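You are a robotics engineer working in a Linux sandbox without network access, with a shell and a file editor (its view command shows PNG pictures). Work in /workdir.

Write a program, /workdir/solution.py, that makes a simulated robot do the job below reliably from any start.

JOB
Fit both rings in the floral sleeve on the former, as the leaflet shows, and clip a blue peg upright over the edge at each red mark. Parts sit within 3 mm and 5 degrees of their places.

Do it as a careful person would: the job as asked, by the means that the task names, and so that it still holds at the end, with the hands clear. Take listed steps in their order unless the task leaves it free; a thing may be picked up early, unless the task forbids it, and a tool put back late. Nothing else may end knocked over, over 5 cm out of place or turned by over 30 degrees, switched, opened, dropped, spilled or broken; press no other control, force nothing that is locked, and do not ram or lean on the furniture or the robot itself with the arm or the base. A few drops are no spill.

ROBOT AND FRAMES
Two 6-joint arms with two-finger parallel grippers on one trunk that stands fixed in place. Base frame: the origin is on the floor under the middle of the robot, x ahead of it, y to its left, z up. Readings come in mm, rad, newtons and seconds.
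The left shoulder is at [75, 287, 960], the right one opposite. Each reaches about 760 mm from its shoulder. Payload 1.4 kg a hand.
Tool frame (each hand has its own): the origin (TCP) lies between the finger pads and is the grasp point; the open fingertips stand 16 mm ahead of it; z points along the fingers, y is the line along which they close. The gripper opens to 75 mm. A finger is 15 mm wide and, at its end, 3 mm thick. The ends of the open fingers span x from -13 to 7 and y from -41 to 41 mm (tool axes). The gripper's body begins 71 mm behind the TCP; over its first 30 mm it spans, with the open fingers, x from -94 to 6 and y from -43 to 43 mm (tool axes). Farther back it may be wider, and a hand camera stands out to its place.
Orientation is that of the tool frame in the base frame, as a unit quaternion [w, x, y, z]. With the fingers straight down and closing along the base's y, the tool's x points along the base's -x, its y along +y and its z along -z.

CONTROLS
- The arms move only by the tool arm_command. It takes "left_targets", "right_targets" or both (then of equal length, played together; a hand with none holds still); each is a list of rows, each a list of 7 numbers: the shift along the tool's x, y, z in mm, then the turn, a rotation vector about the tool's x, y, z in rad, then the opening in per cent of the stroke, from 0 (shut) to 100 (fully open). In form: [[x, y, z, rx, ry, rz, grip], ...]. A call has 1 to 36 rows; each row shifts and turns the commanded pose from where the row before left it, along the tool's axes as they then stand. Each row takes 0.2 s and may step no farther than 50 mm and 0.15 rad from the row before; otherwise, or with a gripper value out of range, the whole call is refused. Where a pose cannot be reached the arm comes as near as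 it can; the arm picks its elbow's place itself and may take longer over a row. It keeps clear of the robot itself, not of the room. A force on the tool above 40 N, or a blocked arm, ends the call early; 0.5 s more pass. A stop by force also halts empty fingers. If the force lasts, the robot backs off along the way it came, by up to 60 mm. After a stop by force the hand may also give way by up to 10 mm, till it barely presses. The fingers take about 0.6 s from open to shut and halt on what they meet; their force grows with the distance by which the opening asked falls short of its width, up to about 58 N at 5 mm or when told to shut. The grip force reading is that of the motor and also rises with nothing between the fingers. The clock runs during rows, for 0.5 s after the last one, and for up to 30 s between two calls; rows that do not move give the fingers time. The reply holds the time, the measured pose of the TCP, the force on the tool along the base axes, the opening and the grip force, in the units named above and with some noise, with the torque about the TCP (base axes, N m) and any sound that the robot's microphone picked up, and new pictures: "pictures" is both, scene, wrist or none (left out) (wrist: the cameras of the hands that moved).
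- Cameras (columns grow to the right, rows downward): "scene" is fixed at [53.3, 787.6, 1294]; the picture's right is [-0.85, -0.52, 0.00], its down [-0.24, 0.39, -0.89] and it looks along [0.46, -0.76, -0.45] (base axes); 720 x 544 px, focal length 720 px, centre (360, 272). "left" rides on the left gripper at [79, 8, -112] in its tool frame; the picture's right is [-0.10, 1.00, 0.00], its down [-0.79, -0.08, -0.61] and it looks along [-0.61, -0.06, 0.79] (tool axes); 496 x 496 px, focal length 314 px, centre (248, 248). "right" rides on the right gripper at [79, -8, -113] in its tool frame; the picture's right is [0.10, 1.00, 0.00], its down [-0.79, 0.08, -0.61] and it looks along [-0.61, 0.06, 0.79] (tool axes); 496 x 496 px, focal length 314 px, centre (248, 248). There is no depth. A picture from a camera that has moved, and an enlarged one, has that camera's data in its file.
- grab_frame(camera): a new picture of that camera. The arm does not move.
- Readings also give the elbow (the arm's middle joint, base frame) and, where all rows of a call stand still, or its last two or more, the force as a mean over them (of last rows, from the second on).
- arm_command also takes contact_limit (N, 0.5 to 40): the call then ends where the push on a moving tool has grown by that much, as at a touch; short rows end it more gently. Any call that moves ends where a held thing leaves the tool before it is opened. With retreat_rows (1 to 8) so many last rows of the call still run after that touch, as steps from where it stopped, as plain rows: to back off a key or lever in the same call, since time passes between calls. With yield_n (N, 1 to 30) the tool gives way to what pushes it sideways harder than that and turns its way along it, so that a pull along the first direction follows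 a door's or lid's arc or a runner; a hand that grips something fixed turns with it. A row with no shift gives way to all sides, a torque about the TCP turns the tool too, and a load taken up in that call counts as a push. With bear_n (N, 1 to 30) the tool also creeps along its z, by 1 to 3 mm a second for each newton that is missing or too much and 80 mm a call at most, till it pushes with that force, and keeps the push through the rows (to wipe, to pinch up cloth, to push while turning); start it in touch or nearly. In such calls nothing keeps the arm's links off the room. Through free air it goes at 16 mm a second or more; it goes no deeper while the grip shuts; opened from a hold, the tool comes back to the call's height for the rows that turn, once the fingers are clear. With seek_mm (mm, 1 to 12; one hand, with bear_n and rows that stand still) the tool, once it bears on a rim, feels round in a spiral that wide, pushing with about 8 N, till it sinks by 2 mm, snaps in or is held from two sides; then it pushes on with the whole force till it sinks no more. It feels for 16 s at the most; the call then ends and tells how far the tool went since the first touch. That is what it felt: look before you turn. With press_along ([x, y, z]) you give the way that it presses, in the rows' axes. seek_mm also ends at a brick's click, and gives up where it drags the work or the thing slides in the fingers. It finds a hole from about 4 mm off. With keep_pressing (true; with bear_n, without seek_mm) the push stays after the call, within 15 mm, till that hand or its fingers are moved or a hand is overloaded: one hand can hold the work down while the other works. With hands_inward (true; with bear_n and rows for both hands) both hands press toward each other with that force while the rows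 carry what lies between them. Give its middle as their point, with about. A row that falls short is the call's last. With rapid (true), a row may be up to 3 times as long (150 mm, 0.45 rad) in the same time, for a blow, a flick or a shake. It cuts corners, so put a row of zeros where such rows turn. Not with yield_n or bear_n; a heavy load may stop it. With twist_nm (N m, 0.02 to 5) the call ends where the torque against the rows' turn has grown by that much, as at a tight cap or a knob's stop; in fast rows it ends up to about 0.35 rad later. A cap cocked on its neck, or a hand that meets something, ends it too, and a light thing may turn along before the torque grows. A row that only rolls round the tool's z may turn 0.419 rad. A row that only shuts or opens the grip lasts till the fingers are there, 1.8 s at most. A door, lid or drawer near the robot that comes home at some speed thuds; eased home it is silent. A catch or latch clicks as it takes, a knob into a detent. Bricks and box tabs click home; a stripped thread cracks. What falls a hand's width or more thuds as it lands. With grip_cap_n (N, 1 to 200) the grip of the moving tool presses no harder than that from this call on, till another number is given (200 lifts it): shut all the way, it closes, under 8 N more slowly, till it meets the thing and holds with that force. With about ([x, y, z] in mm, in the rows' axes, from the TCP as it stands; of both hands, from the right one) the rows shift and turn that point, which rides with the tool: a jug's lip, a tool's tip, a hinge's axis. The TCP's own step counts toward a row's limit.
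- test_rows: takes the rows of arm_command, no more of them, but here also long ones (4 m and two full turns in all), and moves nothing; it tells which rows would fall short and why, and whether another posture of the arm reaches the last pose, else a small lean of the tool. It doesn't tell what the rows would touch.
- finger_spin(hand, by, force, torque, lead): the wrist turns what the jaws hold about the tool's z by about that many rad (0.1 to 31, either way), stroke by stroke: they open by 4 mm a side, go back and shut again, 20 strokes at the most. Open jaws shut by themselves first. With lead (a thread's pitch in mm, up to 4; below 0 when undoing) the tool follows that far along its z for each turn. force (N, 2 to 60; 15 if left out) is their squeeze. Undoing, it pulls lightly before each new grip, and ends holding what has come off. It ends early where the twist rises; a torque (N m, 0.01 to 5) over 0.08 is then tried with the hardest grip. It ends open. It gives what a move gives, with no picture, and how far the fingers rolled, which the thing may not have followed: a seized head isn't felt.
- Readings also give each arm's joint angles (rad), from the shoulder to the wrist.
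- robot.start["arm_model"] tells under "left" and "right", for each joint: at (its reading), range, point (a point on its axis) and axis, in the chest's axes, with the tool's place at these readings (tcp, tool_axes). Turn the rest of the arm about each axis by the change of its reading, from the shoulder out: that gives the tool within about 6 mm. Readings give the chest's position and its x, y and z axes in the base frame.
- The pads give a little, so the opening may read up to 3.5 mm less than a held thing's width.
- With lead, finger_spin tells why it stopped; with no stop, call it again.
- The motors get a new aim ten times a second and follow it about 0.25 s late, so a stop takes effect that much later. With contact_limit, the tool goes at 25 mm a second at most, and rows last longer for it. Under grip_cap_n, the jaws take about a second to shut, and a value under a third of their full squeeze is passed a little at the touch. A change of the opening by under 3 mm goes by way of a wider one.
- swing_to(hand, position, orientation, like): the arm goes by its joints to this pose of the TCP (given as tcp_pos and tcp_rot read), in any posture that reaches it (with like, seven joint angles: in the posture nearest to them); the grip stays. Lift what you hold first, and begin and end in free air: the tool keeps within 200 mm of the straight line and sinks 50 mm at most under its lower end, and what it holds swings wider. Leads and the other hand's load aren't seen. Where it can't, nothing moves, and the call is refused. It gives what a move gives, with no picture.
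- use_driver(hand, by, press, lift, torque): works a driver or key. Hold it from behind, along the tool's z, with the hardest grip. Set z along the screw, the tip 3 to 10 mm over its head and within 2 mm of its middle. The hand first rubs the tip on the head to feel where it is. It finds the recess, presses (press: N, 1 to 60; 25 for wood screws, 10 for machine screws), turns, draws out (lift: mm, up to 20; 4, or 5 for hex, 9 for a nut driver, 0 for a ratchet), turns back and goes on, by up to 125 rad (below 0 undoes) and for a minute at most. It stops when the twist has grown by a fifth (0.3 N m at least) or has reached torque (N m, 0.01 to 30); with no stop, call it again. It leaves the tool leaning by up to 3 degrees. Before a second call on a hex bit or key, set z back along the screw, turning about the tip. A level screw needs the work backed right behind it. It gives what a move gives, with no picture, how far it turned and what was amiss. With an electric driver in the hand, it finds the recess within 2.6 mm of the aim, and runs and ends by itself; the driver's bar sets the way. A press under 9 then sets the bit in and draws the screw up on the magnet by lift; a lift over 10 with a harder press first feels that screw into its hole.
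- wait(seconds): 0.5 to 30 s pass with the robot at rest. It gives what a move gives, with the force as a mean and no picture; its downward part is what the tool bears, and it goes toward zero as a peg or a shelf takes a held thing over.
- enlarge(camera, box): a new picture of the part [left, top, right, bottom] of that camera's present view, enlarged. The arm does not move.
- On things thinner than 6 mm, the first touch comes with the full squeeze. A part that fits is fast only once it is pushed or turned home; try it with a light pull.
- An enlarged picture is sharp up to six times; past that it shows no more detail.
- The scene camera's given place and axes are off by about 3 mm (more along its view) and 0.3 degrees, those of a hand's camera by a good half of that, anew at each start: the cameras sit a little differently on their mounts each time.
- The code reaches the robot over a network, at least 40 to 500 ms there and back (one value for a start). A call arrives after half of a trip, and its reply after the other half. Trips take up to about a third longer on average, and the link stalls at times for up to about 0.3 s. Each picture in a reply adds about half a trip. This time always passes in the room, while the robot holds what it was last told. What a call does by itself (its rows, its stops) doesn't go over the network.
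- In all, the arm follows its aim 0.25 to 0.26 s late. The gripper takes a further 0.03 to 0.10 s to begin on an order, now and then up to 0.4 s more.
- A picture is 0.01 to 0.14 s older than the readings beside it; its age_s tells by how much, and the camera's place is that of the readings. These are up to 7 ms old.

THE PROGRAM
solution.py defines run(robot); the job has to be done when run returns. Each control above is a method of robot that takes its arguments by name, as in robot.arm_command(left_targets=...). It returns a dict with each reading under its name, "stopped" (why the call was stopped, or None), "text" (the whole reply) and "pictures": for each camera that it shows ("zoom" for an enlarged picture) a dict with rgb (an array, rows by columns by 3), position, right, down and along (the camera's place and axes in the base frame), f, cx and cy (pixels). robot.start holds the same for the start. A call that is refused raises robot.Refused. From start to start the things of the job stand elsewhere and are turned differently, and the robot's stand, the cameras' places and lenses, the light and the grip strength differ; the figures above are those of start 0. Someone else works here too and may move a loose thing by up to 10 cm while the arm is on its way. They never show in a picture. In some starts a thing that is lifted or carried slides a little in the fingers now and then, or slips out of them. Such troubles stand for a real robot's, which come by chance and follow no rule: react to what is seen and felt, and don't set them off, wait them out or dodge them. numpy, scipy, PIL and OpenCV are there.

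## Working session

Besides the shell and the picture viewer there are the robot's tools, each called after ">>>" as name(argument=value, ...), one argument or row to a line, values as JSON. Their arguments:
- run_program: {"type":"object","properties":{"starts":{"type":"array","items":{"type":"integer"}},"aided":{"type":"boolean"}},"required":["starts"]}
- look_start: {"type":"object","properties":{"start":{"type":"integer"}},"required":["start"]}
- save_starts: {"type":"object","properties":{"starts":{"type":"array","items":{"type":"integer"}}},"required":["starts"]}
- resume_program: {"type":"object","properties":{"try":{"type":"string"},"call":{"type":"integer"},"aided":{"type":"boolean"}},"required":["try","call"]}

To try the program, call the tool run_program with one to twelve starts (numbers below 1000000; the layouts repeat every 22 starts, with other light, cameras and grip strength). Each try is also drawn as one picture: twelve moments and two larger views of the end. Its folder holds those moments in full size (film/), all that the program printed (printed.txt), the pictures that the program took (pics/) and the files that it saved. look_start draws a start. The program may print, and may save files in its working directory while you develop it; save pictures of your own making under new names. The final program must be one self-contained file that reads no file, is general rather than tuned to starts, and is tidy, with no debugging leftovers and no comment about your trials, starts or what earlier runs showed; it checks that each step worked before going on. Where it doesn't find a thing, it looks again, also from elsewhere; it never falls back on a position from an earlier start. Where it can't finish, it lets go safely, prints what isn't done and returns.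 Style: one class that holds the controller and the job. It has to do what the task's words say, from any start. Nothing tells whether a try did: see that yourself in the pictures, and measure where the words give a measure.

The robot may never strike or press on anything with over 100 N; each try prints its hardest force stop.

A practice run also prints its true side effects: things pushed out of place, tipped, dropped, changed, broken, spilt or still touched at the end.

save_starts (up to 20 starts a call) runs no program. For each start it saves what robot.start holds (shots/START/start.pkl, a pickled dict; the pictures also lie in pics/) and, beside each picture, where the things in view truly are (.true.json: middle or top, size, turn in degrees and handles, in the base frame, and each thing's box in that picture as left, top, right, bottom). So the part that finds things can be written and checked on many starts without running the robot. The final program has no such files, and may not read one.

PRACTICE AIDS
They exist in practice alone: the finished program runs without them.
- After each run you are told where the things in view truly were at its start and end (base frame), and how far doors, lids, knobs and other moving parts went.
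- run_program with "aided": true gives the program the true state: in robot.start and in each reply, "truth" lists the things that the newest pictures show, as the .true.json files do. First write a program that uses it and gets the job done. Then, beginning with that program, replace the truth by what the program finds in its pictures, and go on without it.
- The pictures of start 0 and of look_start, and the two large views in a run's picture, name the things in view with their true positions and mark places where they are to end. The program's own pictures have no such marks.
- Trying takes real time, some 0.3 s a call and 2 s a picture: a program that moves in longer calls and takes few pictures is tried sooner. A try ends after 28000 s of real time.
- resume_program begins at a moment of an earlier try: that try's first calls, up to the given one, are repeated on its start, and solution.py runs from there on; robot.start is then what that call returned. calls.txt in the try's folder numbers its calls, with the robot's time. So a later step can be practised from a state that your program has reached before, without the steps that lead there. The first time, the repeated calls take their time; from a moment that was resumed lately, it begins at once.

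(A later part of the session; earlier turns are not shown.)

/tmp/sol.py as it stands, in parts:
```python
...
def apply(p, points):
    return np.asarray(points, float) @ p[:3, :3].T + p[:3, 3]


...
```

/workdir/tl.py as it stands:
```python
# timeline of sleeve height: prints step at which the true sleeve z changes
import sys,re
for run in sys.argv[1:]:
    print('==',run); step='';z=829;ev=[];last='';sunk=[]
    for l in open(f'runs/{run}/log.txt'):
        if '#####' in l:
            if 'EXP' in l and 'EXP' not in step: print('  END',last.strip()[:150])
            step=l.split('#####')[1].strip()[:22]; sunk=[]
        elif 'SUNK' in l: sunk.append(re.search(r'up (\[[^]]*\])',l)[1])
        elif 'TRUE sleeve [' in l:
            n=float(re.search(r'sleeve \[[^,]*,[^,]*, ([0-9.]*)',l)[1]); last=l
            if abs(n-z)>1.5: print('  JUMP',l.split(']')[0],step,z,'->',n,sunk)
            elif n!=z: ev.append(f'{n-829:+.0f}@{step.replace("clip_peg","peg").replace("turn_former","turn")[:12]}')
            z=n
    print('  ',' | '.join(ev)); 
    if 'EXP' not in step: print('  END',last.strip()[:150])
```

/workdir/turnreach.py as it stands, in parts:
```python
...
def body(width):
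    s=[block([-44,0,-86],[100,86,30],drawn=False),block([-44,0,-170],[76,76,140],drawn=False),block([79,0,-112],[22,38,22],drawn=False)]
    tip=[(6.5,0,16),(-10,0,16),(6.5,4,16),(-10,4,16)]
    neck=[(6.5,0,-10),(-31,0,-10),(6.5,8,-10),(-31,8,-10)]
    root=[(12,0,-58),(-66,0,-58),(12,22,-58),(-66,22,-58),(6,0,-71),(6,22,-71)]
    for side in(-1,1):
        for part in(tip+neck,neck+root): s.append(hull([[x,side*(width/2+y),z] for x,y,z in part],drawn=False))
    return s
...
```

>>> run_program(
  starts=[2,3,9,13],
  aided=true,
)

```text
start 2: the program ran to its end; ended at 760 s after 501 calls; force stops 0; side effects: none; picture: runs/036_start2/film.png
truly, at the start (base frame, mm): plain ring middle [529.0, 335.0, 767.0], turned -90.0 degrees; floral sleeve middle [634.0, 180.0, 807.0], turned -90.0 degrees; spoked ring middle [629.0, -250.0, 773.0], turned -90.0 degrees; blue peg middle [462.0, -146.0, 806.0], turned 0.0 degrees; blue peg middle [462.0, -177.0, 806.0], turned 0.0 degrees; blue peg middle [462.0, -208.0, 806.0], turned 0.0 degrees; blue peg middle [462.0, -239.0, 806.0], turned 0.0 degrees; blue peg middle [462.0, -270.0, 806.0], turned 0.0 degrees; blue peg middle [462.0, -301.0, 806.0], turned 0.0 degrees; blue peg middle [462.0, -332.0, 806.0], turned 0.0 degrees; blue peg middle [462.0, -363.0, 806.0], turned 0.0 degrees; blue peg middle [462.0, -394.0, 806.0], turned 0.0 degrees; blue peg lever middle [454.0, -394.0, 803.0], turned to 9.7 degrees (shut 0.0, open 15.0); blue peg lever middle [454.0, -363.0, 803.0], turned to 9.7 degrees (shut 0.0, open 15.0); blue peg lever middle [454.0, -332.0, 803.0], turned to 9.7 degrees (shut 0.0, open 15.0); blue peg lever middle [454.0, -146.0, 803.0], turned to 9.7 degrees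 (shut 0.0, open 15.0)
truly, at the end (base frame, mm): plain ring middle [634.0, -9.0, 776.0], turned -144.0 degrees; floral sleeve middle [634.0, -8.0, 832.0], turned -131.0 degrees; spoked ring middle [634.0, -10.0, 888.0], turned -91.0 degrees; blue peg middle [573.0, -58.0, 909.0], turned -37.0 degrees; blue peg middle [707.0, -37.0, 909.0], turned 72.0 degrees; blue peg middle [622.0, 68.0, 907.0], turned 106.0 degrees; blue peg middle [675.0, 58.0, 910.0], turned 95.0 degrees; blue peg middle [708.0, 16.0, 908.0], turned 70.0 degrees; blue peg middle [672.0, -77.0, 907.0], turned 40.0 degrees; blue peg middle [620.0, -86.0, 907.0], turned 48.0 degrees; blue peg middle [556.0, -9.0, 910.0], turned -93.0 degrees; blue peg lever middle [563.0, -9.0, 907.0], turned to 10.7 degrees (shut 0.0, open 15.0); blue peg lever middle [623.0, 60.0, 904.0], turned to 12.5 degrees (shut 0.0, open 15.0); blue peg lever middle [579.0, -54.0, 906.0], turned to 9.8 degrees (shut 0.0, open 15.0); blue peg lever middle [671.0, 51.0, 908.0], turned to 10.2 degrees (shut 0.0, open 15.0); blue peg lever middle [622.0, -78.0, 904.0], turned to 9.4 degrees (shut 0.0, open 15.0)
truly, parts that move: blue peg lever turns from 0 (shut) to 15 (open) degrees: 9.7 at the start, 9.6 to 9.7 on the way, 9.6 at the end; blue peg lever turns from 0 (shut) to 15 (open) degrees: 9.7 at the start, 9.5 to 9.7 on the way, 9.5 at the end; blue peg lever turns from 0 (shut) to 15 (open) degrees: 9.7 at the start, 9.5 to 9.7 on the way, 9.5 at the end; blue peg lever turns from 0 (shut) to 15 (open) degrees: 9.7 at the start, 9.5 to 9.7 on the way, 9.5 at the end; blue peg lever turns from 0 (shut) to 15 (open) degrees: 9.7 at the start, 9.5 to 9.7 on the way, 9.5 at the end; blue peg lever turns from 0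 (shut) to 15 (open) degrees: 9.7 at the start, 9.5 to 9.7 on the way, 9.5 at the end; blue peg lever turns from 0 (shut) to 15 (open) degrees: 9.7 at the start, 9.5 to 9.7 on the way, 9.5 at the end; blue peg lever turns from 0 (shut) to 15 (open) degrees: 9.7 at the start, 9.5 to 9.7 on the way, 9.5 at the end
clip_peg: a peg does not get down over the edge
Done.
the peg is not seen in the fingers

start 3: the program ran to its end; ended at 504 s after 411 calls; force stops 0; side effects: none; picture: runs/036_start3/film.png
truly, at the start (base frame, mm): plain ring middle [429.0, 235.0, 767.0], turned -90.0 degrees; floral sleeve middle [534.0, 80.0, 807.0], turned -90.0 degrees; spoked ring middle [529.0, -350.0, 773.0], turned -90.0 degrees; blue peg middle [362.0, -246.0, 806.0], turned 0.0 degrees; blue peg middle [362.0, -277.0, 806.0], turned 0.0 degrees; blue peg middle [362.0, -308.0, 806.0], turned 0.0 degrees; blue peg middle [362.0, -339.0, 806.0], turned 0.0 degrees; blue peg middle [362.0, -370.0, 806.0], turned 0.0 degrees; blue peg middle [362.0, -401.0, 806.0], turned 0.0 degrees; blue peg middle [362.0, -432.0, 806.0], turned 0.0 degrees; blue peg middle [362.0, -463.0, 806.0], turned 0.0 degrees; blue peg middle [362.0, -494.0, 806.0], turned 0.0 degrees; blue peg lever middle [354.0, -339.0, 803.0], turned to 9.7 degrees (shut 0.0, open 15.0); blue peg lever middle [354.0, -308.0, 803.0], turned to 9.7 degrees (shut 0.0, open 15.0); blue peg lever middle [354.0, -370.0, 803.0], turned to 9.7 degrees (shut 0.0, open 15.0); blue peg lever middle [354.0, -277.0, 803.0], turned to 9.7 degrees (shut 0.0, open 15.0)
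truly, at the end (base frame, mm): plain ring middle [532.0, -108.0, 777.0], turned -141.0 degrees; floral sleeve middle [533.0, -108.0, 836.0], turned -131.0 degrees; spoked ring middle [534.0, -111.0, 889.0], turned -91.0 degrees; blue peg middle [473.0, -61.0, 911.0], turned 102.0 degrees; blue peg middle [521.0, -34.0, 909.0], turned 106.0 degrees; blue peg middle [572.0, -42.0, 911.0], turned 62.0 degrees; blue peg middle [607.0, -84.0, 912.0], turned 122.0 degrees; blue peg middle [607.0, -137.0, 910.0], turned 103.0 degrees; blue peg middle [573.0, -178.0, 909.0], turned 95.0 degrees; blue peg middle [521.0, -188.0, 911.0], turned 112.0 degrees; blue peg middle [474.0, -161.0, 911.0], turned 91.0 degrees; blue peg middle [456.0, -112.0, 914.0], turned 131.0 degrees; blue peg lever middle [523.0, -41.0, 907.0], turned to 11.6 degrees (shut 0.0, open 15.0); blue peg lever middle [479.0, -66.0, 908.0], turned to 11.2 degrees (shut 0.0, open 15.0); blue peg lever middle [480.0, -156.0, 909.0], turned to 9.5 degrees (shut 0.0, open 15.0); blue peg lever middle [523.0, -180.0, 908.0], turned to 8.9 degrees (shut 0.0, open 15.0)
truly, parts that move: blue peg lever turns from 0 (shut) to 15 (open) degrees: 9.7 at the start, 9.5 to 9.7 on the way, 9.5 at the end; blue peg lever turns from 0 (shut) to 15 (open) degrees: 9.7 at the start, 9.6 to 9.7 on the way, 9.6 at the end; blue peg lever turns from 0 (shut) to 15 (open) degrees: 9.7 at the start, 9.5 to 9.7 on the way, 9.5 at the end; blue peg lever turns from 0 (shut) to 15 (open) degrees: 9.7 at the start, 9.6 to 9.7 on the way, 9.6 at the end; blue peg lever turns from 0 (shut) to 15 (open) degrees: 9.7 at the start, 9.6 to 9.7 on the way, 9.6 at the end; blue peg lever turns from 0 (shut) to 15 (open) degrees: 9.6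 at the start, 9.5 to 9.6 on the way, 9.5 at the end; blue peg lever turns from 0 (shut) to 15 (open) degrees: 9.6 at the start, 9.6 to 9.6 on the way, 9.6 at the end; blue peg lever turns from 0 (shut) to 15 (open) degrees: 9.6 at the start, 9.6 to 9.6 on the way, 9.6 at the end
Not done: the sleeve is not in its place; the peg at mark 5 sits amiss; the peg at mark 7 sits amiss; the peg at mark 9 sits amiss.

start 9: the program ran to its end; ended at 818 s after 450 calls; force stops 0; side effects: none; picture: runs/036_start9/film.png
truly, at the start (base frame, mm): plain ring middle [479.0, 235.0, 767.0], turned -90.0 degrees; floral sleeve middle [584.0, 80.0, 807.0], turned -90.0 degrees; spoked ring middle [579.0, -350.0, 773.0], turned -90.0 degrees; blue peg middle [412.0, -246.0, 806.0], turned 0.0 degrees; blue peg middle [412.0, -277.0, 806.0], turned 0.0 degrees; blue peg middle [412.0, -308.0, 806.0], turned 0.0 degrees; blue peg middle [412.0, -370.0, 806.0], turned 0.0 degrees; blue peg middle [412.0, -432.0, 806.0], turned 0.0 degrees; blue peg middle [412.0, -463.0, 806.0], turned 0.0 degrees; blue peg middle [412.0, -494.0, 806.0], turned 0.0 degrees; blue peg lever middle [404.0, -494.0, 803.0], turned to 9.7 degrees (shut 0.0, open 15.0); blue peg lever middle [404.0, -463.0, 803.0], turned to 9.7 degrees (shut 0.0, open 15.0); blue peg lever middle [404.0, -432.0, 803.0], turned to 9.7 degrees (shut 0.0, open 15.0); blue peg lever middle [404.0, -401.0, 803.0], turned to 9.7 degrees (shut 0.0, open 15.0); blue peg lever middle [404.0, -370.0, 803.0], turned to 9.7 degrees (shut 0.0, open 15.0); blue peg lever middle [404.0, -339.0, 803.0], turned to 9.7 degrees (shut 0.0, open 15.0)
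truly, at the end (base frame, mm): plain ring middle [585.0, -110.0, 775.0], turned -140.0 degrees; floral sleeve middle [584.0, -109.0, 833.0], turned -130.0 degrees; spoked ring middle [585.0, -110.0, 888.0], turned -91.0 degrees; blue peg middle [570.0, -32.0, 908.0], turned 169.0 degrees; blue peg middle [625.0, -42.0, 908.0], turned -157.0 degrees; blue peg middle [658.0, -83.0, 908.0], turned 168.0 degrees; blue peg middle [658.0, -136.0, 909.0], turned 111.0 degrees; blue peg middle [623.0, -177.0, 906.0], turned 38.0 degrees; blue peg middle [570.0, -186.0, 911.0], turned 180.0 degrees; blue peg middle [525.0, -159.0, 910.0], turned -129.0 degrees; blue peg middle [506.0, -109.0, 910.0], turned 133.0 degrees; blue peg lever middle [514.0, -110.0, 907.0], turned to 10.7 degrees (shut 0.0, open 15.0); blue peg lever middle [572.0, -40.0, 906.0], turned to 11.8 degrees (shut 0.0, open 15.0); blue peg lever middle [531.0, -154.0, 908.0], turned to 9.5 degrees (shut 0.0, open 15.0); blue peg lever middle [621.0, -49.0, 905.0], turned to 11.0 degrees (shut 0.0, open 15.0); blue peg lever middle [571.0, -178.0, 909.0], turned to 8.1 degrees (shut 0.0, open 15.0)
truly, parts that move: blue peg lever turns from 0 (shut) to 15 (open) degrees: 9.7 at the start, 9.5 to 9.7 on the way, 9.5 at the end; blue peg lever turns from 0 (shut) to 15 (open) degrees: 9.7 at the start, 9.5 to 9.7 on the way, 9.5 at the end; blue peg lever turns from 0 (shut) to 15 (open) degrees: 9.7 at the start, 9.5 to 9.7 on the way, 9.5 at the end; blue peg lever turns from 0 (shut) to 15 (open) degrees: 9.7 at the start, 9.5 to 9.7 on the way, 9.5 at the end; blue peg lever turns from 0 (shut) to 15 (open) degrees: 9.7 at the start, 9.5 to 9.7 on the way, 9.5 at the end; blue peg lever turns from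 0 (shut) to 15 (open) degrees: 9.7 at the start, 9.5 to 9.7 on the way, 9.5 at the end; blue peg lever turns from 0 (shut) to 15 (open) degrees: 9.7 at the start, 9.5 to 9.7 on the way, 9.5 at the end; blue peg lever turns from 0 (shut) to 15 (open) degrees: 9.7 at the start, 9.5 to 9.7 on the way, 9.5 at the end
Not done: the sleeve is not in its place; the peg at mark 7 sits amiss.
the peg is not seen in the fingers

start 13: the program ran to its end; ended at 521 s after 452 calls; force stops 0; side effects: none; picture: runs/036_start13/film.png
truly, at the start (base frame, mm): plain ring middle [529.0, 285.0, 767.0], turned -90.0 degrees; floral sleeve middle [710.0, 136.0, 807.0], turned 165.0 degrees; spoked ring middle [629.0, -300.0, 773.0], turned -90.0 degrees; blue peg middle [462.0, -196.0, 806.0], turned 0.0 degrees; blue peg middle [462.0, -227.0, 806.0], turned 0.0 degrees; blue peg middle [462.0, -258.0, 806.0], turned 0.0 degrees; blue peg middle [462.0, -289.0, 806.0], turned 0.0 degrees; blue peg middle [462.0, -320.0, 806.0], turned 0.0 degrees; blue peg middle [462.0, -351.0, 806.0], turned 0.0 degrees; blue peg middle [462.0, -382.0, 806.0], turned 0.0 degrees; blue peg middle [462.0, -413.0, 806.0], turned 0.0 degrees; blue peg middle [462.0, -444.0, 806.0], turned 0.0 degrees; blue peg lever middle [454.0, -444.0, 803.0], turned to 9.7 degrees (shut 0.0, open 15.0); blue peg lever middle [454.0, -413.0, 803.0], turned to 9.7 degrees (shut 0.0, open 15.0); blue peg lever middle [454.0, -382.0, 803.0], turned to 9.7 degrees (shut 0.0, open 15.0); blue peg lever middle [454.0, -351.0, 803.0], turned to 9.7 degrees (shut 0.0, open 15.0)
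truly, at the end (base frame, mm): plain ring middle [632.0, -59.0, 775.0], turned -96.0 degrees; floral sleeve middle [628.0, -61.0, 845.0], turned 172.0 degrees; spoked ring middle [632.0, -59.0, 888.0], turned -40.0 degrees; blue peg middle [462.0, -196.0, 808.0], turned 0.0 degrees; blue peg middle [462.0, -227.0, 808.0], turned 0.0 degrees; blue peg middle [609.0, 16.0, 908.0], turned -158.0 degrees; blue peg middle [663.0, 15.0, 915.0], turned -163.0 degrees; blue peg middle [704.0, -20.0, 912.0], turned -155.0 degrees; blue peg middle [712.0, -71.0, 914.0], turned -146.0 degrees; blue peg middle [686.0, -118.0, 920.0], turned -160.0 degrees; blue peg middle [636.0, -135.0, 926.0], turned -134.0 degrees; blue peg middle [587.0, -118.0, 929.0], turned -148.0 degrees; blue peg lever middle [611.0, 8.0, 906.0], turned to 10.3 degrees (shut 0.0, open 15.0); blue peg lever middle [591.0, -112.0, 925.0], turned to 2.6 degrees (shut 0.0, open 15.0); blue peg lever middle [660.0, 8.0, 912.0], turned to 7.7 degrees (shut 0.0, open 15.0); blue peg lever middle [635.0, -128.0, 922.0], turned to 2.7 degrees (shut 0.0, open 15.0)
truly, parts that move: blue peg lever turns from 0 (shut) to 15 (open) degrees: 9.7 at the start, 9.5 to 9.7 on the way, 9.5 at the end; blue peg lever turns from 0 (shut) to 15 (open) degrees: 9.7 at the start, 9.5 to 9.7 on the way, 9.5 at the end; blue peg lever turns from 0 (shut) to 15 (open) degrees: 9.7 at the start, 9.5 to 9.7 on the way, 9.5 at the end; blue peg lever turns from 0 (shut) to 15 (open) degrees: 9.7 at the start, 9.5 to 9.7 on the way, 9.5 at the end; blue peg lever turns from 0 (shut) to 15 (open) degrees: 9.7 at the start, 9.5 to 9.7 on the way, 9.5 at the end; blue peg lever turns from 0 (shut) to 15 (open) degrees: 9.7 at the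 start, 9.5 to 9.7 on the way, 9.5 at the end; blue peg lever turns from 0 (shut) to 15 (open) degrees: 9.7 at the start, 9.5 to 9.7 on the way, 9.5 at the end; blue peg lever turns from 0 (shut) to 15 (open) degrees: 9.7 at the start, 9.5 to 9.7 on the way, 9.5 at the end
clip_peg: a peg did not stay on the edge
clip_peg: a peg did not stay on the edge
turn_former: the fingers do not get down beside the post
turn_former: the fingers do not get down beside the post
turn_former: the fingers do not get down beside the post
turn_former: the fingers do not get down beside the post
The job is given up.
Not done: the sleeve is not in its place; the peg at mark 5 sits amiss; the peg at mark 6 sits amiss; the peg at mark 7 sits amiss; the peg at mark 8 sits amiss; the peg at mark 9 sits amiss; the peg at mark 1 sits amiss; the peg at mark 2 sits amiss; mark 3 has no peg; mark 4 has no peg.
```

```bash
cd /workdir; python3 tl.py 036_start{2,3,9,13}; for s in 2 3 9 13; do echo == $s; grep -h "PHASE" runs/036_start$s/log.txt | cut -d']' -f2 | cut -c8- | tr '\n' ';'; echo; done
```

```text
== 036_start2
  END [470 t605] TRUE sleeve [634.0, -8.0, 832.0] ring [634. -10. 888.] 0:+2.5 1:+4.5 2:+0.5 3:+3.5 4:+4.5 5:+3.5 6:+1.5 7:+1.5 8:+3.5
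   +1@turn left 0  | +2@turn left 1  | +3@peg right 3
== 036_start3
  JUMP [310 t369 clip_peg right 0 830.0 -> 835.0 ['[0.2 1.  0.1]']
   +1@turn left 0  | +7@peg right 3
  END [402 t492] TRUE sleeve [533.0, -108.0, 836.0] ring [ 534. -111.  889.] 0:+6.5 1:+5.5 2:+3.5 3:+5.5 4:+8.5 5:+5.5 6:+5.5 7:+3.5 8:+4.5
== 036_start9
  JUMP [248 t375 clip_peg right 7 829.0 -> 831.0 ['[ 0.1 -0.6 -0.2]']
  END [421 t659] TRUE sleeve [584.0, -109.0, 833.0] ring [ 585. -110.  888.] 0:+2.5 1:+1.5 2:+2.5 3:+3.5 4:+4.5 5:+4.5 6:+5.5 7:+0.5 8:+3.5
   +3@peg right 7 | +2@turn left 0  | +3@turn left 0  | +4@peg right 1
== 036_start13
  JUMP [333 t386 clip_peg right 0 830.0 -> 834.0 ['[-1.2 -0.1 -0.4]']
  JUMP [365 t426 clip_peg right 1 834.0 -> 848.0 ['[0.2 0.6 1.4]']
   +1@turn left 0  | +18@peg right 1 | +19@peg right 1 | +18@peg right 1 | +19@turn left 1  | +18@turn left 1  | +17@turn left 1  | +18@turn left 1  | +17@turn left 1  | +18@turn left 1  | +17@turn left 1  | +16@turn left 1  | +17@turn left 1  | +16@turn left 1 
  END [447 t514] TRUE sleeve [628.0, -61.0, 845.0] ring [632. -59. 888.] 0:+9.5 1:+2.5 4:+23.5 5:+20.5 6:+14.5 7:+8.5 8:+6.5
== 2
free 60 s rise 0.0 w 28.3 F 0.0;aloft 20 s rise 0.0 w 5.7 F 59.3;aloft 20 s rise 0.0 w 5.7 F 59.5;aloft light 20 s rise 0.08 w 5.9 F 0.1;
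== 3

== 9
free 60 s rise 0.0 w 28.3 F 0.1;aloft 20 s rise 0.0 w 6.2 F 53.3;aloft 20 s rise 0.0 w 6.2 F 53.0;aloft light 20 s rise 0.0 w 6.2 F 0.0;
== 13
```

```bash
mkdir -p /workdir/toy; cd /workdir/toy; cat > toy.py <<'E'
import numpy as np, mujoco, sys, time
from scipy.spatial.transform import Rotation as R
D=np.pi/180
def quat(r): x,y,z,w=r.as_quat(); return f'{w} {x} {y} {z}'
def model(n,rng,mesh=True,seg=36,th=0.6,dt=0.002,solref=0.004,solimp='0.95 0.99 0.001',mu=0.8,imp=10,torque=0.06,ccd=True,noslip=0,cone='elliptic',arm=1e-6,damp=1e-3,condim=3,iters=100,err=(0,0,0),mpeg=0.003,msl=0.02):
    half=[(0.2,-35),(3.1,-39.6),(4.7,-39.6),(6,-37),(6,33),(4.2,33),(0.2,0)]
    def verts(s): return ' '.join(f'{s*x/1e3} {y/1e3} {z/1e3}' for x,z in half for y in(-4.5,4.5))
    def geoms(s):
        if mesh: return f'<geom type="mesh" mesh="h{s}" mass="{mpeg}"/>'
        return f'<geom type="box" size=".0029 .0045 .02" pos="{s*.0031} 0 -.02" mass="{mpeg*.7}"/><geom type="box" size=".0009 .0045 .0165" pos="{s*.0051} 0 .0165" mass="{mpeg*.3}"/>'
    x=f'''<mujoco><compiler angle="radian"/><option timestep="{dt}" integrator="implicitfast" cone="{cone}" impratio="{imp}" noslip_iterations="{noslip}" iterations="{iters}"><flag multiccd="{'enable' if ccd else 'disable'}"/></option>
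<default><geom solref="{solref} 1" solimp="{solimp}" friction="{mu} 0.005 0.0001" condim="{condim}"/></default>
<asset><mesh name="h1" vertex="{verts(1)}"/><mesh name="h-1" vertex="{verts(-1)}"/></asset><worldbody>
<geom type="cylinder" size=".088 .011" pos="0 0 .011"/>'''
    for k in range(3):
        for s in(-1,1):
            r=R.from_euler('z',k*120*D); p=r.apply([42,s*4.243,128])/1e3
            x+=f'<geom type="box" size=".0047 .003 .003" pos="{p[0]} {p[1]} {p[2]}" quat="{quat(r*R.from_euler("x",45*D))}"/>'
    x+='<body name="sleeve" pos="0 0 .077"><freejoint/>'; y0=rng.uniform(0,1)
    for k in range(seg):
        a=y0+k*2*np.pi/seg; r=(75-th/2)/1e3
        x+=f'<geom type="box" size="{th/2e3} {.075*np.tan(np.pi/seg)} .055" pos="{r*np.cos(a)} {r*np.sin(a)} 0" euler="0 0 {a}" mass="{msl/seg}"/>'
    x+='</body><body name="ring" pos="0 0 .1302"><freejoint/><geom type="cylinder" size=".02 .007" pos="0 0 .005" mass=".01"/>'
    for k in range(24):
        a,b=k*15*D,(k+1)*15*D
        x+=f'<geom type="capsule" size=".0015" fromto="{.0717*np.cos(a)} {.0717*np.sin(a)} 0 {.0717*np.cos(b)} {.0717*np.sin(b)} 0" mass=".001"/>'
    for k in range(3): x+=f'<geom type="capsule" size=".0015" fromto="0 0 0 {.07*np.cos(k*120*D)} {.07*np.sin(k*120*D)} 0" mass=".003"/>'
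    x+='</body>'
    for i,m in enumerate([4,5,6,7,8,0,1,2,3][:n]):
        new=i==n-1; a=(20+40*m)*D; r=R.from_euler('z',a)
        p=r.apply(np.array([74.3,0,156])+err if new else [74.85,rng.normal(0,.7),156+rng.normal(0,1)])/1e3
        x+=f'''<body name="p{m}" pos="{p[0]} {p[1]} {p[2]}" quat="{quat(r*R.from_euler('y',(4-7.5)*D*new))}"><freejoint/>{geoms(1)}
<body><joint name="j{m}" axis="0 1 0" range="0 {15*D}" stiffness="{torque/(50*D)}" springref="{-40*D}" damping="{damp}" armature="{arm}" solreflimit="{solref} 1" solimplimit="{solimp}"/>{geoms(-1)}</body></body>'''
        if new:
            x+=f'<body pos="{p[0]} {p[1]} {p[2]}" quat="{quat(r*R.from_euler("y",4*D))}">'
            for s in(1,-1): x+=f'<body pos="{s*.002} 0 .031" gravcomp="1"><joint name="f{s}" type="slide" axis="{s} 0 0" damping="100" armature="1"/><geom type="box" size=".002 .008 .01" mass=".05" friction="1.2 .01 .001" condim="4"/></body>'
            x+='</body>'
    x+='</worldbody><actuator>'+''.join(f'<position joint="f{s}" kp="23000" forcerange="-58 58"/>' for s in(1,-1))+'</actuator></mujoco>'
    return mujoco.MjModel.from_xml_string(x)
def trial(n,seed,speed=125,trace=False,**o):
    rng=np.random.default_rng(seed); m=model(n,rng,err=rng.normal(0,.9,3),**o); d=mujoco.MjData(m)
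    marks=[4,5,6,7,8,0,1,2,3][:n]
    for k in marks: d.joint(f'j{k}').qpos=(15 if k==marks[-1] else 10.5)*D
    for s in(1,-1): d.joint(f'f{s}').qpos=.0033
    z=lambda:(d.body('sleeve').xpos[2]-.077)*1e3
    mujoco.mj_step(m,d,int(.3/m.opt.timestep)); za=z(); mujoco.mj_step(m,d,int(.3/m.opt.timestep)); z0=z(); t0=d.time; top=0
    while d.time<t0+8/speed+.4:
        d.ctrl[:]=min((6+(d.time-t0)*speed),28)/2e3; mujoco.mj_step(m,d); top=min(top,d.contact.dist.min())
        if trace: print(round(d.time-t0,3),round(z(),2),d.ncon,round(d.contact.dist.min()*1e3,2),d.solver_niter[0])
        if d.time<t0: return 99,99,99,99
    return za,(z0-za)/.3,z()-z0,top*1e3
if __name__=='__main__':
    np.set_printoptions(precision=2,suppress=True,linewidth=200)
    for o in eval(sys.argv[1]):
        t=time.time(); r=np.array([trial(o.get('n',6),s,**{k:v for k,v in o.items() if k!='n'}) for s in range(int(sys.argv[2]))])
        print(o,'start',np.median(r[:,0]).round(2),r[:,0].max().round(2),'creep',np.median(r[:,1]).round(3),'jump',np.sort(r[:,2])[-4:],'depth',r[:,3].min().round(2),f'{time.time()-t:.0f}s',flush=True)
E
timeout 500 python3 toy.py "[{},{'mesh':False},{'ccd':False},{'noslip':3},{'cone':'pyramidal','imp':1}]" 12
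```

```text
{} start 0.52 1.31 creep 0.099 jump [0.33 1.02 1.03 1.88] depth -5.03 10s
{'mesh': False} start 0.79 1.72 creep -0.025 jump [0.03 0.1  0.24 1.34] depth -5.99 7s
{'ccd': False} start 0.59 1.28 creep 0.037 jump [2.07 2.11 4.89 5.39] depth -4.51 7s
{'noslip': 3} start 0.49 1.82 creep 0.243 jump [0.23 0.39 4.87 5.34] depth -4.7 10s
{'cone': 'pyramidal', 'imp': 1} start 0.94 2.31 creep 3.887 jump [2.22 3.3  3.3  3.95] depth -5.33 2s
```

```bash
cd /workdir/toy; cat > tr.py <<'E'
from toy import *
np.set_printoptions(precision=2,suppress=True,linewidth=200)
def tr(n,seed,speed=125,show=False,**o):
    rng=np.random.default_rng(seed); m=model(n,rng,err=rng.normal(0,.9,3),**o); d=mujoco.MjData(m)
    marks=[4,5,6,7,8,0,1,2,3][:n]
    for k in marks: d.joint(f'j{k}').qpos=(15 if k==marks[-1] else 10.5)*D
    for s in(1,-1): d.joint(f'f{s}').qpos=.0033
    z=lambda:(d.body('sleeve').xpos[2]-.077)*1e3
    def nm(g):
        b=m.geom_bodyid[g]; return m.body(b).name or (m.body(m.body_parentid[b]).name or 'pad')+'L'
    for i in range(int(1.0/m.opt.timestep)):
        d.ctrl[:]=min((6+(d.time-.6)*speed),28)/2e3*(d.time>.6); mujoco.mj_step(m,d)
        if i%int(.04/m.opt.timestep)==0 or (.6<d.time<.7 and i%3==0):
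            k=np.argsort(d.contact.dist); seen={}
            for c in k: seen.setdefault(nm(d.contact.geom1[c])+'-'+nm(d.contact.geom2[c]),round(d.contact.dist[c]*1e3,1))
            print(f'{d.time:.3f} z{z():.2f}',d.ncon,d.solver_niter[0],np.array([d.joint(f'j{k}').qpos[0]/D for k in marks]).round(1),' '.join(f'{a}:{b}' for a,b in list(seen.items())[:4]))
if __name__=='__main__': tr(int(sys.argv[1]),int(sys.argv[2]),**eval(sys.argv[3]))
E
python3 -c "
from toy import *
for s in range(8): print(s,np.round(trial(6,s,ccd=False),2))"; python3 tr.py 6 1 "{'ccd':False}"
```

```text
0 [ 1.28 -1.85 -0.49 -3.97]
1 [ 0.28  0.76  4.89 -1.76]
2 [ 0.81 -0.35  5.39 -3.39]
3 [ 1.19 -0.84  1.85 -3.53]
4 [ 0.32  0.05  2.11 -2.18]
5 [ 0.27  0.38  0.02 -2.52]
6 [ 0.74  0.08 -0.43 -4.34]
7 [ 0.58  0.02 -0.28 -4.18]
0.002 z0.00 17 9 [10.9  9.7  9.9 10.1 10.7 10.8] ring-p8L:-0.5 ring-p6L:-0.4 ring-p5L:-0.3 ring-p4L:-0.3
0.042 z0.63 27 17 [10.8  5.2  6.8  8.3  9.2 17.4] padL-p0:-1.4 padL-p0L:-1.4 ring-p5L:-1.1 ring-p8L:-0.8
0.082 z0.20 32 18 [ 9.9  7.   6.1  8.1  9.5 15.5] padL-p0L:-2.2 padL-p0:-2.2 ring-p0L:-2.1 ring-p6L:-1.0
0.122 z0.13 31 15 [12.5  8.7  5.1  7.6  7.1 15.2] padL-p0:-1.9 ring-p6L:-1.8 padL-p0L:-0.8 ring-p8L:-0.8
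0.162 z0.23 38 10 [11.9  9.5  6.3  7.5  7.3 15.2] ring-p6L:-1.3 padL-p0:-1.1 ring-p8L:-0.9 sleeve-p6:-0.9
0.202 z0.23 38 13 [12.   9.5  6.9  7.5  7.3 15.1] padL-p0:-0.8 padL-p0L:-0.7 ring-p0L:-0.6 sleeve-p0:-0.5
0.242 z0.26 37 9 [12.   9.5  7.1  7.4  7.6 15.2] padL-p0:-0.7 padL-p0L:-0.6 ring-p0L:-0.6 ring-p8L:-0.6
0.282 z0.27 38 15 [12.1  9.7  6.1  7.4  0.6 15.5] ring-p8L:-2.3 sleeve-p8:-1.5 ring-p6L:-1.0 ring-p0L:-0.6
0.322 z0.28 36 12 [12.2  9.7  7.3  7.4  6.5 15.5] ring-p8L:-1.0 ring-p0L:-0.6 sleeve-p0:-0.5 padL-p0L:-0.5
0.362 z0.30 35 12 [12.3  9.8  6.1  7.4  6.6 15.4] ring-p6L:-1.0 ring-p8L:-0.8 ring-p0L:-0.6 sleeve-p6:-0.5
0.402 z0.32 34 13 [12.3  9.9  6.4  7.4  7.4 15.3] ring-p6L:-0.8 ring-p0L:-0.6 ring-p8L:-0.6 sleeve-p6:-0.5
0.442 z0.35 38 9 [12.3  9.9  7.3  7.4  2.7 15.3] ring-p8L:-2.2 sleeve-p8:-1.3 ring-p0L:-0.6 sleeve-p0:-0.5
0.482 z0.39 35 8 [12.4  9.9  7.3  7.4  5.2 15.2] ring-p8L:-2.0 sleeve-p8:-1.1 ring-p0L:-0.6 sleeve-p0:-0.4
0.522 z0.40 34 10 [12.3  9.9  7.4  7.4  6.7 15.2] ring-p0L:-0.5 sleeve-p0:-0.4 ring-p8L:-0.4 padL-p0L:-0.3
0.562 z0.43 35 6 [12.4  9.9  7.3  7.4  6.9 15.2] ring-p0L:-0.5 sleeve-p0:-0.4 ring-p6L:-0.4 ring-p5L:-0.3
0.602 z0.51 35 13 [12.4  9.3  7.2  7.4  6.9 15. ] ring-p0L:-0.5 ring-p5L:-0.5 sleeve-p5:-0.4 sleeve-p0:-0.4
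0.608 z0.51 34 10 [12.3  9.8  6.   7.4  6.9 14.9] sleeve-p6:-0.6 ring-p6L:-0.6 ring-p0L:-0.5 sleeve-p0:-0.4
0.614 z0.54 33 13 [12.2  9.9  6.1  7.4  6.9 15.6] ring-p6L:-1.1 ring-p0L:-0.7 sleeve-p6:-0.7 sleeve-p0:-0.5
0.620 z0.77 25 12 [12.2  9.8  6.9  7.5  6.9 14.5] ring-p0L:-1.1 ring-p6L:-0.5 sleeve-p0:-0.5 sleeve-p6:-0.3
0.626 z0.94 28 14 [12.2  9.7  7.3  7.5  7.  13.7] ring-p0L:-0.9 sleeve-p0:-0.4 ring-p6L:-0.3 ring-p8L:-0.3
0.632 z0.89 31 15 [12.1  9.7  7.3  7.5  6.9 14.4] sleeve-p0:-1.1 ring-p0L:-0.7 padL-p0:-0.4 ring-p8L:-0.3
0.638 z0.98 30 12 [12.   9.6  7.1  7.5  6.9 15.7] ring-p0L:-0.6 sleeve-p0:-0.5 padL-p0:-0.3 ring-p6L:-0.3
0.642 z1.13 31 10 [12.   9.6  7.1  7.5  6.9 15.7] ring-p0L:-0.6 sleeve-p0:-0.3 padL-p0:-0.3 ring-p6L:-0.3
0.644 z1.20 33 11 [12.   9.6  7.1  7.4  6.9 15.6] ring-p0L:-0.5 padL-p0:-0.3 ring-p6L:-0.3 sleeve-p0:-0.3
0.650 z1.36 31 9 [12.   9.6  7.   7.5  6.9 15.3] ring-p0L:-0.6 sleeve-p0:-0.4 ring-p6L:-0.3 ring-p8L:-0.3
0.656 z1.62 33 13 [12.   9.5  6.6  7.5  6.9 15.2] ring-p0L:-0.6 sleeve-p0:-0.4 ring-p6L:-0.3 ring-p8L:-0.3
0.662 z1.93 28 12 [12.   9.5  5.7  7.5  6.9 15.1] ring-p6L:-0.9 ring-p0L:-0.6 sleeve-p6:-0.4 sleeve-p0:-0.4
0.668 z2.09 33 11 [11.9  9.5  6.4  7.5  6.9 15.1] ring-p6L:-0.8 ring-p0L:-0.6 sleeve-p6:-0.4 sleeve-p0:-0.4
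0.674 z2.42 32 10 [11.9  9.4  6.9  7.5  6.9 15. ] ring-p0L:-0.5 ring-p6L:-0.4 sleeve-p0:-0.4 ring-p8L:-0.3
0.680 z2.66 31 6 [11.9  9.5  7.1  7.4  6.9 14.9] ring-p0L:-0.5 sleeve-p0:-0.4 ring-p6L:-0.3 ring-p8L:-0.3
0.682 z2.69 31 5 [11.9  9.5  7.1  7.4  6.9 14.8] ring-p0L:-0.5 sleeve-p0:-0.4 ring-p6L:-0.3 ring-p5L:-0.3
0.686 z2.75 31 8 [12.   9.5  7.1  7.4  6.9 14.9] ring-p0L:-0.5 sleeve-p0:-0.4 ring-p6L:-0.3 ring-p8L:-0.3
0.692 z2.94 31 11 [11.9  9.5  7.   7.4  6.9 14.9] ring-p0L:-0.5 sleeve-p0:-0.4 ring-p6L:-0.3 ring-p8L:-0.3
0.698 z3.08 32 10 [11.9  9.5  7.   7.4  6.9 15. ] ring-p0L:-0.5 sleeve-p0:-0.4 ring-p6L:-0.3 ring-p8L:-0.3
0.722 z3.70 30 6 [11.9  9.4  6.7  7.4  6.8 14.9] ring-p0L:-0.5 ring-p6L:-0.5 sleeve-p0:-0.4 sleeve-p6:-0.3
0.762 z4.55 31 11 [11.8  9.4  5.6  7.5  6.9 15.6] ring-p6L:-0.9 sleeve-p0:-0.8 ring-p0L:-0.6 sleeve-p6:-0.4
0.802 z6.34 29 13 [11.9  9.4  5.8  7.4  6.8 14.4] sleeve-p6:-0.6 ring-p6L:-0.6 ring-p0L:-0.5 sleeve-p0:-0.4
0.842 z5.90 29 14 [11.8  9.3  6.4  7.4  6.9 14.3] ring-p0L:-0.5 ring-p6L:-0.5 sleeve-p0:-0.4 sleeve-p6:-0.4
0.882 z5.79 29 15 [11.7  9.3  5.   7.4  6.9 14.3] ring-p6L:-1.5 sleeve-p6:-1.0 ring-p0L:-0.5 sleeve-p0:-0.4
0.922 z5.75 29 13 [11.6  9.3  6.   7.4  6.9 14.3] ring-p6L:-0.7 sleeve-p6:-0.5 ring-p0L:-0.5 sleeve-p0:-0.4
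0.962 z5.56 30 14 [11.6  9.2  6.7  7.4  6.9 13.7] ring-p0L:-0.7 sleeve-p0:-0.6 ring-p6L:-0.3 ring-p5L:-0.3
```

```bash
cd /workdir/toy; cat > gl.py <<'E'
from toy import *
np.set_printoptions(precision=2,suppress=True,linewidth=200)
def gl(n,seed,speed=125,lift=0,**o):
    rng=np.random.default_rng(seed); m=model(n,rng,err=rng.normal(0,.6,3),**o); d=mujoco.MjData(m)
    marks=[4,5,6,7,8,0,1,2,3][:n]
    for k in marks: d.joint(f'j{k}').qpos=(15 if k==marks[-1] else 11)*D
    for s in(1,-1): d.joint(f'f{s}').qpos=.0033
    d.qpos[2]+=lift/1e3
    z=lambda:(d.body('sleeve').xpos[2]-.077)*1e3
    def nm(g):
        b=m.geom_bodyid[g]; return m.body(b).name or (m.body(m.body_parentid[b]).name or 'pad')+'L'
    ev=[]; zs=[]; last=0; v=[]
    for i in range(int(1.0/m.opt.timestep)):
        d.ctrl[:]=min((6+(d.time-.6)*speed),28)/2e3*(d.time>.6); mujoco.mj_step(m,d)
        mask=np.minimum(m.geom_bodyid[d.contact.geom1],m.geom_bodyid[d.contact.geom2])<=2
        dist=d.contact.dist*mask
        if len(dist):
            c=dist.argmin()
            if dist[c]<last-1e-3: ev.append((round(d.time,3),nm(d.contact.geom1[c]),nm(d.contact.geom2[c]),round(dist[c]*1e3,1).item(),d.contact.frame[c][2].round(2).item()))
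            last=dist[c]
        zs.append(z()); v.append(np.abs(d.qvel[:3]).max())
    zs=np.array(zs); k=len(zs)//10
    return zs[3*k],(zs[6*k]-zs[4*k])/.2,zs[-1]-zs[6*k],np.mean(v[4*k:6*k])*1e3,np.mean([d.joint(f'j{k}').qpos[0]/D for k in marks]),ev
if __name__=='__main__':
    base=dict(solimp='0.99 0.999 0.001',arm=2e-5,damp=3e-3,lift=1.5)
    for o in eval(sys.argv[1]):
        t=time.time(); rs=[gl(o.get('n',6),s,**{k:v for k,v in {**base,**o}.items() if k!='n'}) for s in range(int(sys.argv[2]))]
        r=np.array([x[:5] for x in rs]); ev=[x[5][0] for x in rs if x[5]]
        print(o,'start',np.median(r[:,0]).round(2),r[:,0].max().round(2),'creep',np.median(r[:,1]).round(3),'jump',np.sort(r[:,2])[-3:],'buzz',np.median(r[:,3]).round(2),'ang',r[:,4].mean().round(1),len(ev),ev[:3],f'{time.time()-t:.0f}s',flush=True)
E
(timeout 500 python3 gl.py "[{},{'ccd':False},{'torque':.03},{'dt':.001},{'condim':4}]" 16 > a.txt &  timeout 500 python3 gl.py "[{'mesh':False},{'mesh':False,'torque':.03},{'mesh':False,'th':1,'dt':.001},{'mesh':False,'th':1,'condim':4},{'mesh':False,'th':1,'n':9}]" 16 > b.txt; wait); cat a.txt b.txt
```

```text
{} start 1.56 2.49 creep 0.018 jump [0.18 0.22 0.73] buzz 9.67 ang 7.2 5 [(0.196, 'ring', 'p0L', -1.4, 0.21), (0.182, 'sleeve', 'p0', -1.7, 0.03), (0.082, 'ring', 'p0L', -1.4, 0.2)] 10s
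{'ccd': False} start 2.35 3.5 creep 1.097 jump [-0.05  0.1   9.81] buzz 88.24 ang 4.6 15 [(0.008, 'sleeve', 'p0', -1.8, 0.05), (0.008, 'ring', 'p0L', -1.8, 0.19), (0.008, 'sleeve', 'p0', -1.8, 0.06)] 10s
{'torque': 0.03} start 1.28 2.09 creep -0.032 jump [-0.09 -0.05  0.  ] buzz 1.99 ang 9.0 5 [(0.008, 'ring', 'p0L', -2.1, 0.19), (0.008, 'sleeve', 'p0', -1.9, 0.04), (0.008, 'ring', 'p0L', -1.9, 0.19)] 8s
{'dt': 0.001} start 1.49 2.29 creep 0.078 jump [0.02 0.03 0.03] buzz 1.23 ang 9.9 0 [] 13s
{'condim': 4} start 1.56 4.35 creep 0.134 jump [0.08 0.26 9.45] buzz 4.54 ang 8.2 5 [(0.218, 'ring', 'p0L', -1.3, 0.21), (0.25, 'ring', 'p0L', -3.0, 0.21), (0.13, 'ring', 'p0L', -1.6, 0.2)] 12s
{'mesh': False} start 1.46 1.57 creep 0.063 jump [-0.03 -0.01 -0.01] buzz 0.15 ang 10.0 0 [] 2s
{'mesh': False, 'torque': 0.03} start 1.24 1.37 creep -0.003 jump [-0.07 -0.05 -0.03] buzz 0.09 ang 10.2 0 [] 2s
{'mesh': False, 'th': 1, 'dt': 0.001} start 1.49 1.59 creep 0.067 jump [-0.    0.01  0.02] buzz 0.15 ang 10.4 0 [] 3s
{'mesh': False, 'th': 1, 'condim': 4} start 1.52 1.66 creep 0.06 jump [0.   0.01 0.02] buzz 0.13 ang 10.4 0 [] 2s
{'mesh': False, 'th': 1, 'n': 9} start 1.49 1.52 creep 0.092 jump [0.05 0.05 0.05] buzz 0.16 ang 11.1 0 [] 1sWARNING: Nan, Inf or huge value in QACC at DOF 47. The simulation is unstable. Time = 0.8960.

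WARNING: Nan, Inf or huge value in QACC at DOF 33. The simulation is unstable. Time = 0.4840.

WARNING: Nan, Inf or huge value in QACC at DOF 22. The simulation is unstable. Time = 0.5480.

WARNING: Nan, Inf or huge value in QACC at DOF 15. The simulation is unstable. Time = 0.7700.

WARNING: Nan, Inf or huge value in QACC at DOF 14. The simulation is unstable. Time = 0.6920.

WARNING: Nan, Inf or huge value in QACC at DOF 41. The simulation is unstable. Time = 0.3560.
```

```bash
cd /workdir/toy; python3 - <<'E'
s=open('toy.py').read()
s=s.replace("new=i==n-1; a=(20+40*m)*D; r=R.from_euler('z',a)\n        p=r.apply(np.array([74.3,0,156])+err if new else [74.85,rng.normal(0,.7),156+rng.normal(0,1)])/1e3",
"new=i==n-1; a=(20+40*m)*D; r=R.from_euler('z',a)\n        p=r.apply(np.array([74.3,0,156])+err if new else [74.85,rng.normal(0,.7),156+rng.normal(0,1)])/1e3\n        r=r*R.from_rotvec(rng.normal(0,1,3)*([1,.7,2] if new else [1,0,0])*D)")
open('toy.py','w').write(s)
E
(timeout 550 python3 gl.py "[{'dt':.001,'th':1},{'torque':.03,'th':1},{'arm':1e-4,'th':1},{'damp':2e-2,'th':1},{'mpeg':.01,'th':1}]" 60 > a.txt 2>&1 &  timeout 550 python3 gl.py "[{'mesh':False,'th':1},{'mesh':False,'th':1,'seg':24},{'mesh':False,'th':1,'seg':48},{'mesh':False,'th':1,'arm':2e-6,'damp':1e-3},{'mesh':False,'th':1,'n':9},{'mesh':False,'th':1,'torque':.15},{'mesh':False,'th':1,'noslip':3}]" 150 > b.txt 2>&1; wait); grep -hv "WARN\|^$" a.txt b.txt
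```

```text
{'dt': 0.001, 'th': 1} start 1.48 3.25 creep 0.078 jump [0.04 0.04 0.08] buzz 1.31 ang 10.5 1 [(0.131, 'sleeve', 'p0', -1.2, 0.05)] 47s
{'torque': 0.03, 'th': 1} start 1.27 6.93 creep -0.015 jump [0.03 0.05 2.12] buzz 1.69 ang 9.5 18 [(0.008, 'ring', 'p0L', -2.3, 0.18), (0.128, 'ring', 'p0L', -1.5, 0.18), (0.086, 'ring', 'p0L', -1.7, 0.16)] 31s
{'arm': 0.0001, 'th': 1} start 1.29 4.17 creep -0.023 jump [4.04 7.5  8.06] buzz 5.77 ang 9.0 16 [(0.134, 'ring', 'p0L', -1.5, 0.2), (0.104, 'ring', 'p0L', -1.5, 0.18), (0.1, 'ring', 'p0L', -1.2, 0.17)] 32s
{'damp': 0.02, 'th': 1} start 1.3 21.18 creep -0.065 jump [2.4  2.68 4.18] buzz 6.33 ang 8.9 18 [(0.008, 'ring', 'p0L', -2.3, 0.18), (0.054, 'ring', 'p0L', -1.4, 0.18), (0.062, 'ring', 'p0L', -1.6, 0.16)] 32s
{'mpeg': 0.01, 'th': 1} start 1.36 2.05 creep 0.019 jump [0.56 0.7  1.14] buzz 1.13 ang 10.5 13 [(0.346, 'ring', 'p0L', -1.6, 0.21), (0.27, 'sleeve', 'p0', -1.9, 0.06), (0.2, 'sleeve', 'p0', -1.1, 0.06)] 24s
{'mesh': False, 'th': 1} start 1.44 1.67 creep 0.065 jump [0.03 0.03 0.03] buzz 0.09 ang 10.4 2 [(0.002, 'ring', 'p0L', -1.2, 0.18), (0.002, 'ring', 'p0L', -1.3, 0.19)] 18s
{'mesh': False, 'th': 1, 'seg': 24} start 1.43 1.63 creep 0.09 jump [0.03 0.03 0.04] buzz 0.13 ang 10.6 5 [(0.002, 'sleeve', 'p0', -1.4, 0.04), (0.002, 'ring', 'p0L', -1.2, 0.18), (0.002, 'ring', 'p0L', -1.3, 0.19)] 19s
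{'mesh': False, 'th': 1, 'seg': 48} start 1.43 1.66 creep 0.067 jump [0.02 0.02 0.03] buzz 0.08 ang 10.2 2 [(0.002, 'ring', 'p0L', -1.2, 0.18), (0.002, 'ring', 'p0L', -1.3, 0.19)] 21s
{'mesh': False, 'th': 1, 'arm': 2e-06, 'damp': 0.001} start 1.41 12.22 creep 0.06 jump [ 5.3   8.25 10.31] buzz 0.29 ang 6.8 135 [(0.018, 'sleeve', 'p5', -5.4, 0.01), (0.004, 'ring', 'p4L', -1.5, 0.01), (0.032, 'sleeve', 'p4', -2.7, -0.01)] 68s
{'mesh': False, 'th': 1, 'n': 9} start 1.47 1.53 creep 0.097 jump [0.06 0.06 0.06] buzz 0.16 ang 11.1 0 [] 13s
{'mesh': False, 'th': 1, 'torque': 0.15} start 1.58 10.43 creep 0.228 jump [0.08 0.09 0.63] buzz 0.23 ang 9.8 31 [(0.016, 'sleeve', 'p8', -2.0, -0.0), (0.006, 'sleeve', 'p5', -1.8, -0.0), (0.046, 'ring', 'p7L', -1.4, 0.16)] 18s
{'mesh': False, 'th': 1, 'noslip': 3} start 1.45 1.66 creep 0.055 jump [-0.    0.01  0.02] buzz 0.09 ang 10.4 2 [(0.002, 'ring', 'p0L', -1.2, 0.18), (0.002, 'ring', 'p0L', -1.3, 0.19)] 35s
```

```bash
cd /workdir/toy; cat > sc.py <<'E'
from toy import *
from multiprocessing import Pool
np.set_printoptions(precision=2,suppress=True,linewidth=200)
def one(a):
    seed,o=a; o=dict(o); n,speed,lift,bias,sig=o.pop('n',6),o.pop('speed',125),o.pop('lift',1.5),o.pop('bias',(0,0,0)),o.pop('sig',.8)
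    rng=np.random.default_rng(seed); m=model(n,rng,err=rng.normal(0,sig,3)+bias,**o); d=mujoco.MjData(m)
    marks=[4,5,6,7,8,0,1,2,3][:n]
    for k in marks: d.joint(f'j{k}').qpos=(15 if k==marks[-1] else 11)*D
    for s in(1,-1): d.joint(f'f{s}').qpos=.0033
    d.qpos[2]+=lift/1e3
    z=lambda:(d.body('sleeve').xpos[2]-.077)*1e3
    dt=m.opt.timestep; m.opt.timestep=dt/6; mujoco.mj_step(m,d,int(.08/m.opt.timestep)); m.opt.timestep=dt
    mujoco.mj_step(m,d,int(.1/dt)); z0=z(); t0=d.time
    for i in range(int((8/speed+.3)/dt)):
        d.ctrl[:]=min((6+i*dt*speed),28)/2e3; mujoco.mj_step(m,d)
        if d.time<t0: return z0-lift,20
    return z0-lift,z()-z0
if __name__=='__main__':
    base=dict(solimp='0.99 0.999 0.001',arm=2e-5,damp=3e-3,mesh=False,th=1); base.update(eval(sys.argv[3]) if len(sys.argv)>3 else {})
    with Pool(2) as p:
        for o in eval(sys.argv[1]):
            t=time.time(); r=np.array(p.map(one,[(s,{**base,**o}) for s in range(int(sys.argv[2]))]))
            ok=r[:,0]<.7
            print(o,'early',(~ok).sum(),'jumps',(r[ok,1]>1).sum(),'/',ok.sum(),np.sort(r[ok,1])[-5:].round(1),f'{time.time()-t:.0f}s',flush=True)
E
timeout 570 python3 sc.py "[dict(arm=a,damp=b,torque=t) for t in (.06,.15) for a,b in ((1e-5,2e-3),(5e-6,2e-3),(2e-6,1e-3),(1e-4,1e-2))]+[dict(solimp='0.95 0.99 0.001',arm=a) for a in (2e-5,5e-6)]+[dict(mesh=True),dict(mesh=True,dt=.001,solref=.002,torque=.15)]" 60 2>&1 | grep -v "WARN\|^$"
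```

```text
{'arm': 1e-05, 'damp': 0.002, 'torque': 0.06} early 0 jumps 0 / 60 [0. 0. 0. 0. 0.] 5s
{'arm': 5e-06, 'damp': 0.002, 'torque': 0.06} early 0 jumps 0 / 60 [0. 0. 0. 0. 0.] 5s
{'arm': 2e-06, 'damp': 0.001, 'torque': 0.06} early 0 jumps 4 / 60 [ 0.9  1.1  2.4  2.5 20. ] 7s
{'arm': 0.0001, 'damp': 0.01, 'torque': 0.06} early 0 jumps 0 / 60 [0. 0. 0. 0. 0.] 5s
{'arm': 1e-05, 'damp': 0.002, 'torque': 0.15} early 0 jumps 0 / 60 [0.1 0.1 0.1 0.1 0.1] 5s
{'arm': 5e-06, 'damp': 0.002, 'torque': 0.15} early 0 jumps 0 / 60 [0.1 0.1 0.1 0.1 0.1] 5s
{'arm': 2e-06, 'damp': 0.001, 'torque': 0.15} early 0 jumps 1 / 60 [0.1 0.1 0.1 0.1 2.5] 5s
{'arm': 0.0001, 'damp': 0.01, 'torque': 0.15} early 0 jumps 0 / 60 [0.1 0.1 0.1 0.1 0.1] 4s
{'solimp': '0.95 0.99 0.001', 'arm': 2e-05} early 0 jumps 0 / 60 [0.1 0.1 0.1 0.1 0.1] 4s
{'solimp': '0.95 0.99 0.001', 'arm': 5e-06} early 0 jumps 0 / 60 [0.1 0.1 0.1 0.1 0.1] 4s
{'mesh': True} early 3 jumps 2 / 57 [0.3 0.5 0.7 1.2 2.1] 14s
{'mesh': True, 'dt': 0.001, 'solref': 0.002, 'torque': 0.15} early 0 jumps 0 / 60 [0.2 0.2 0.3 0.4 0.6] 20s
```

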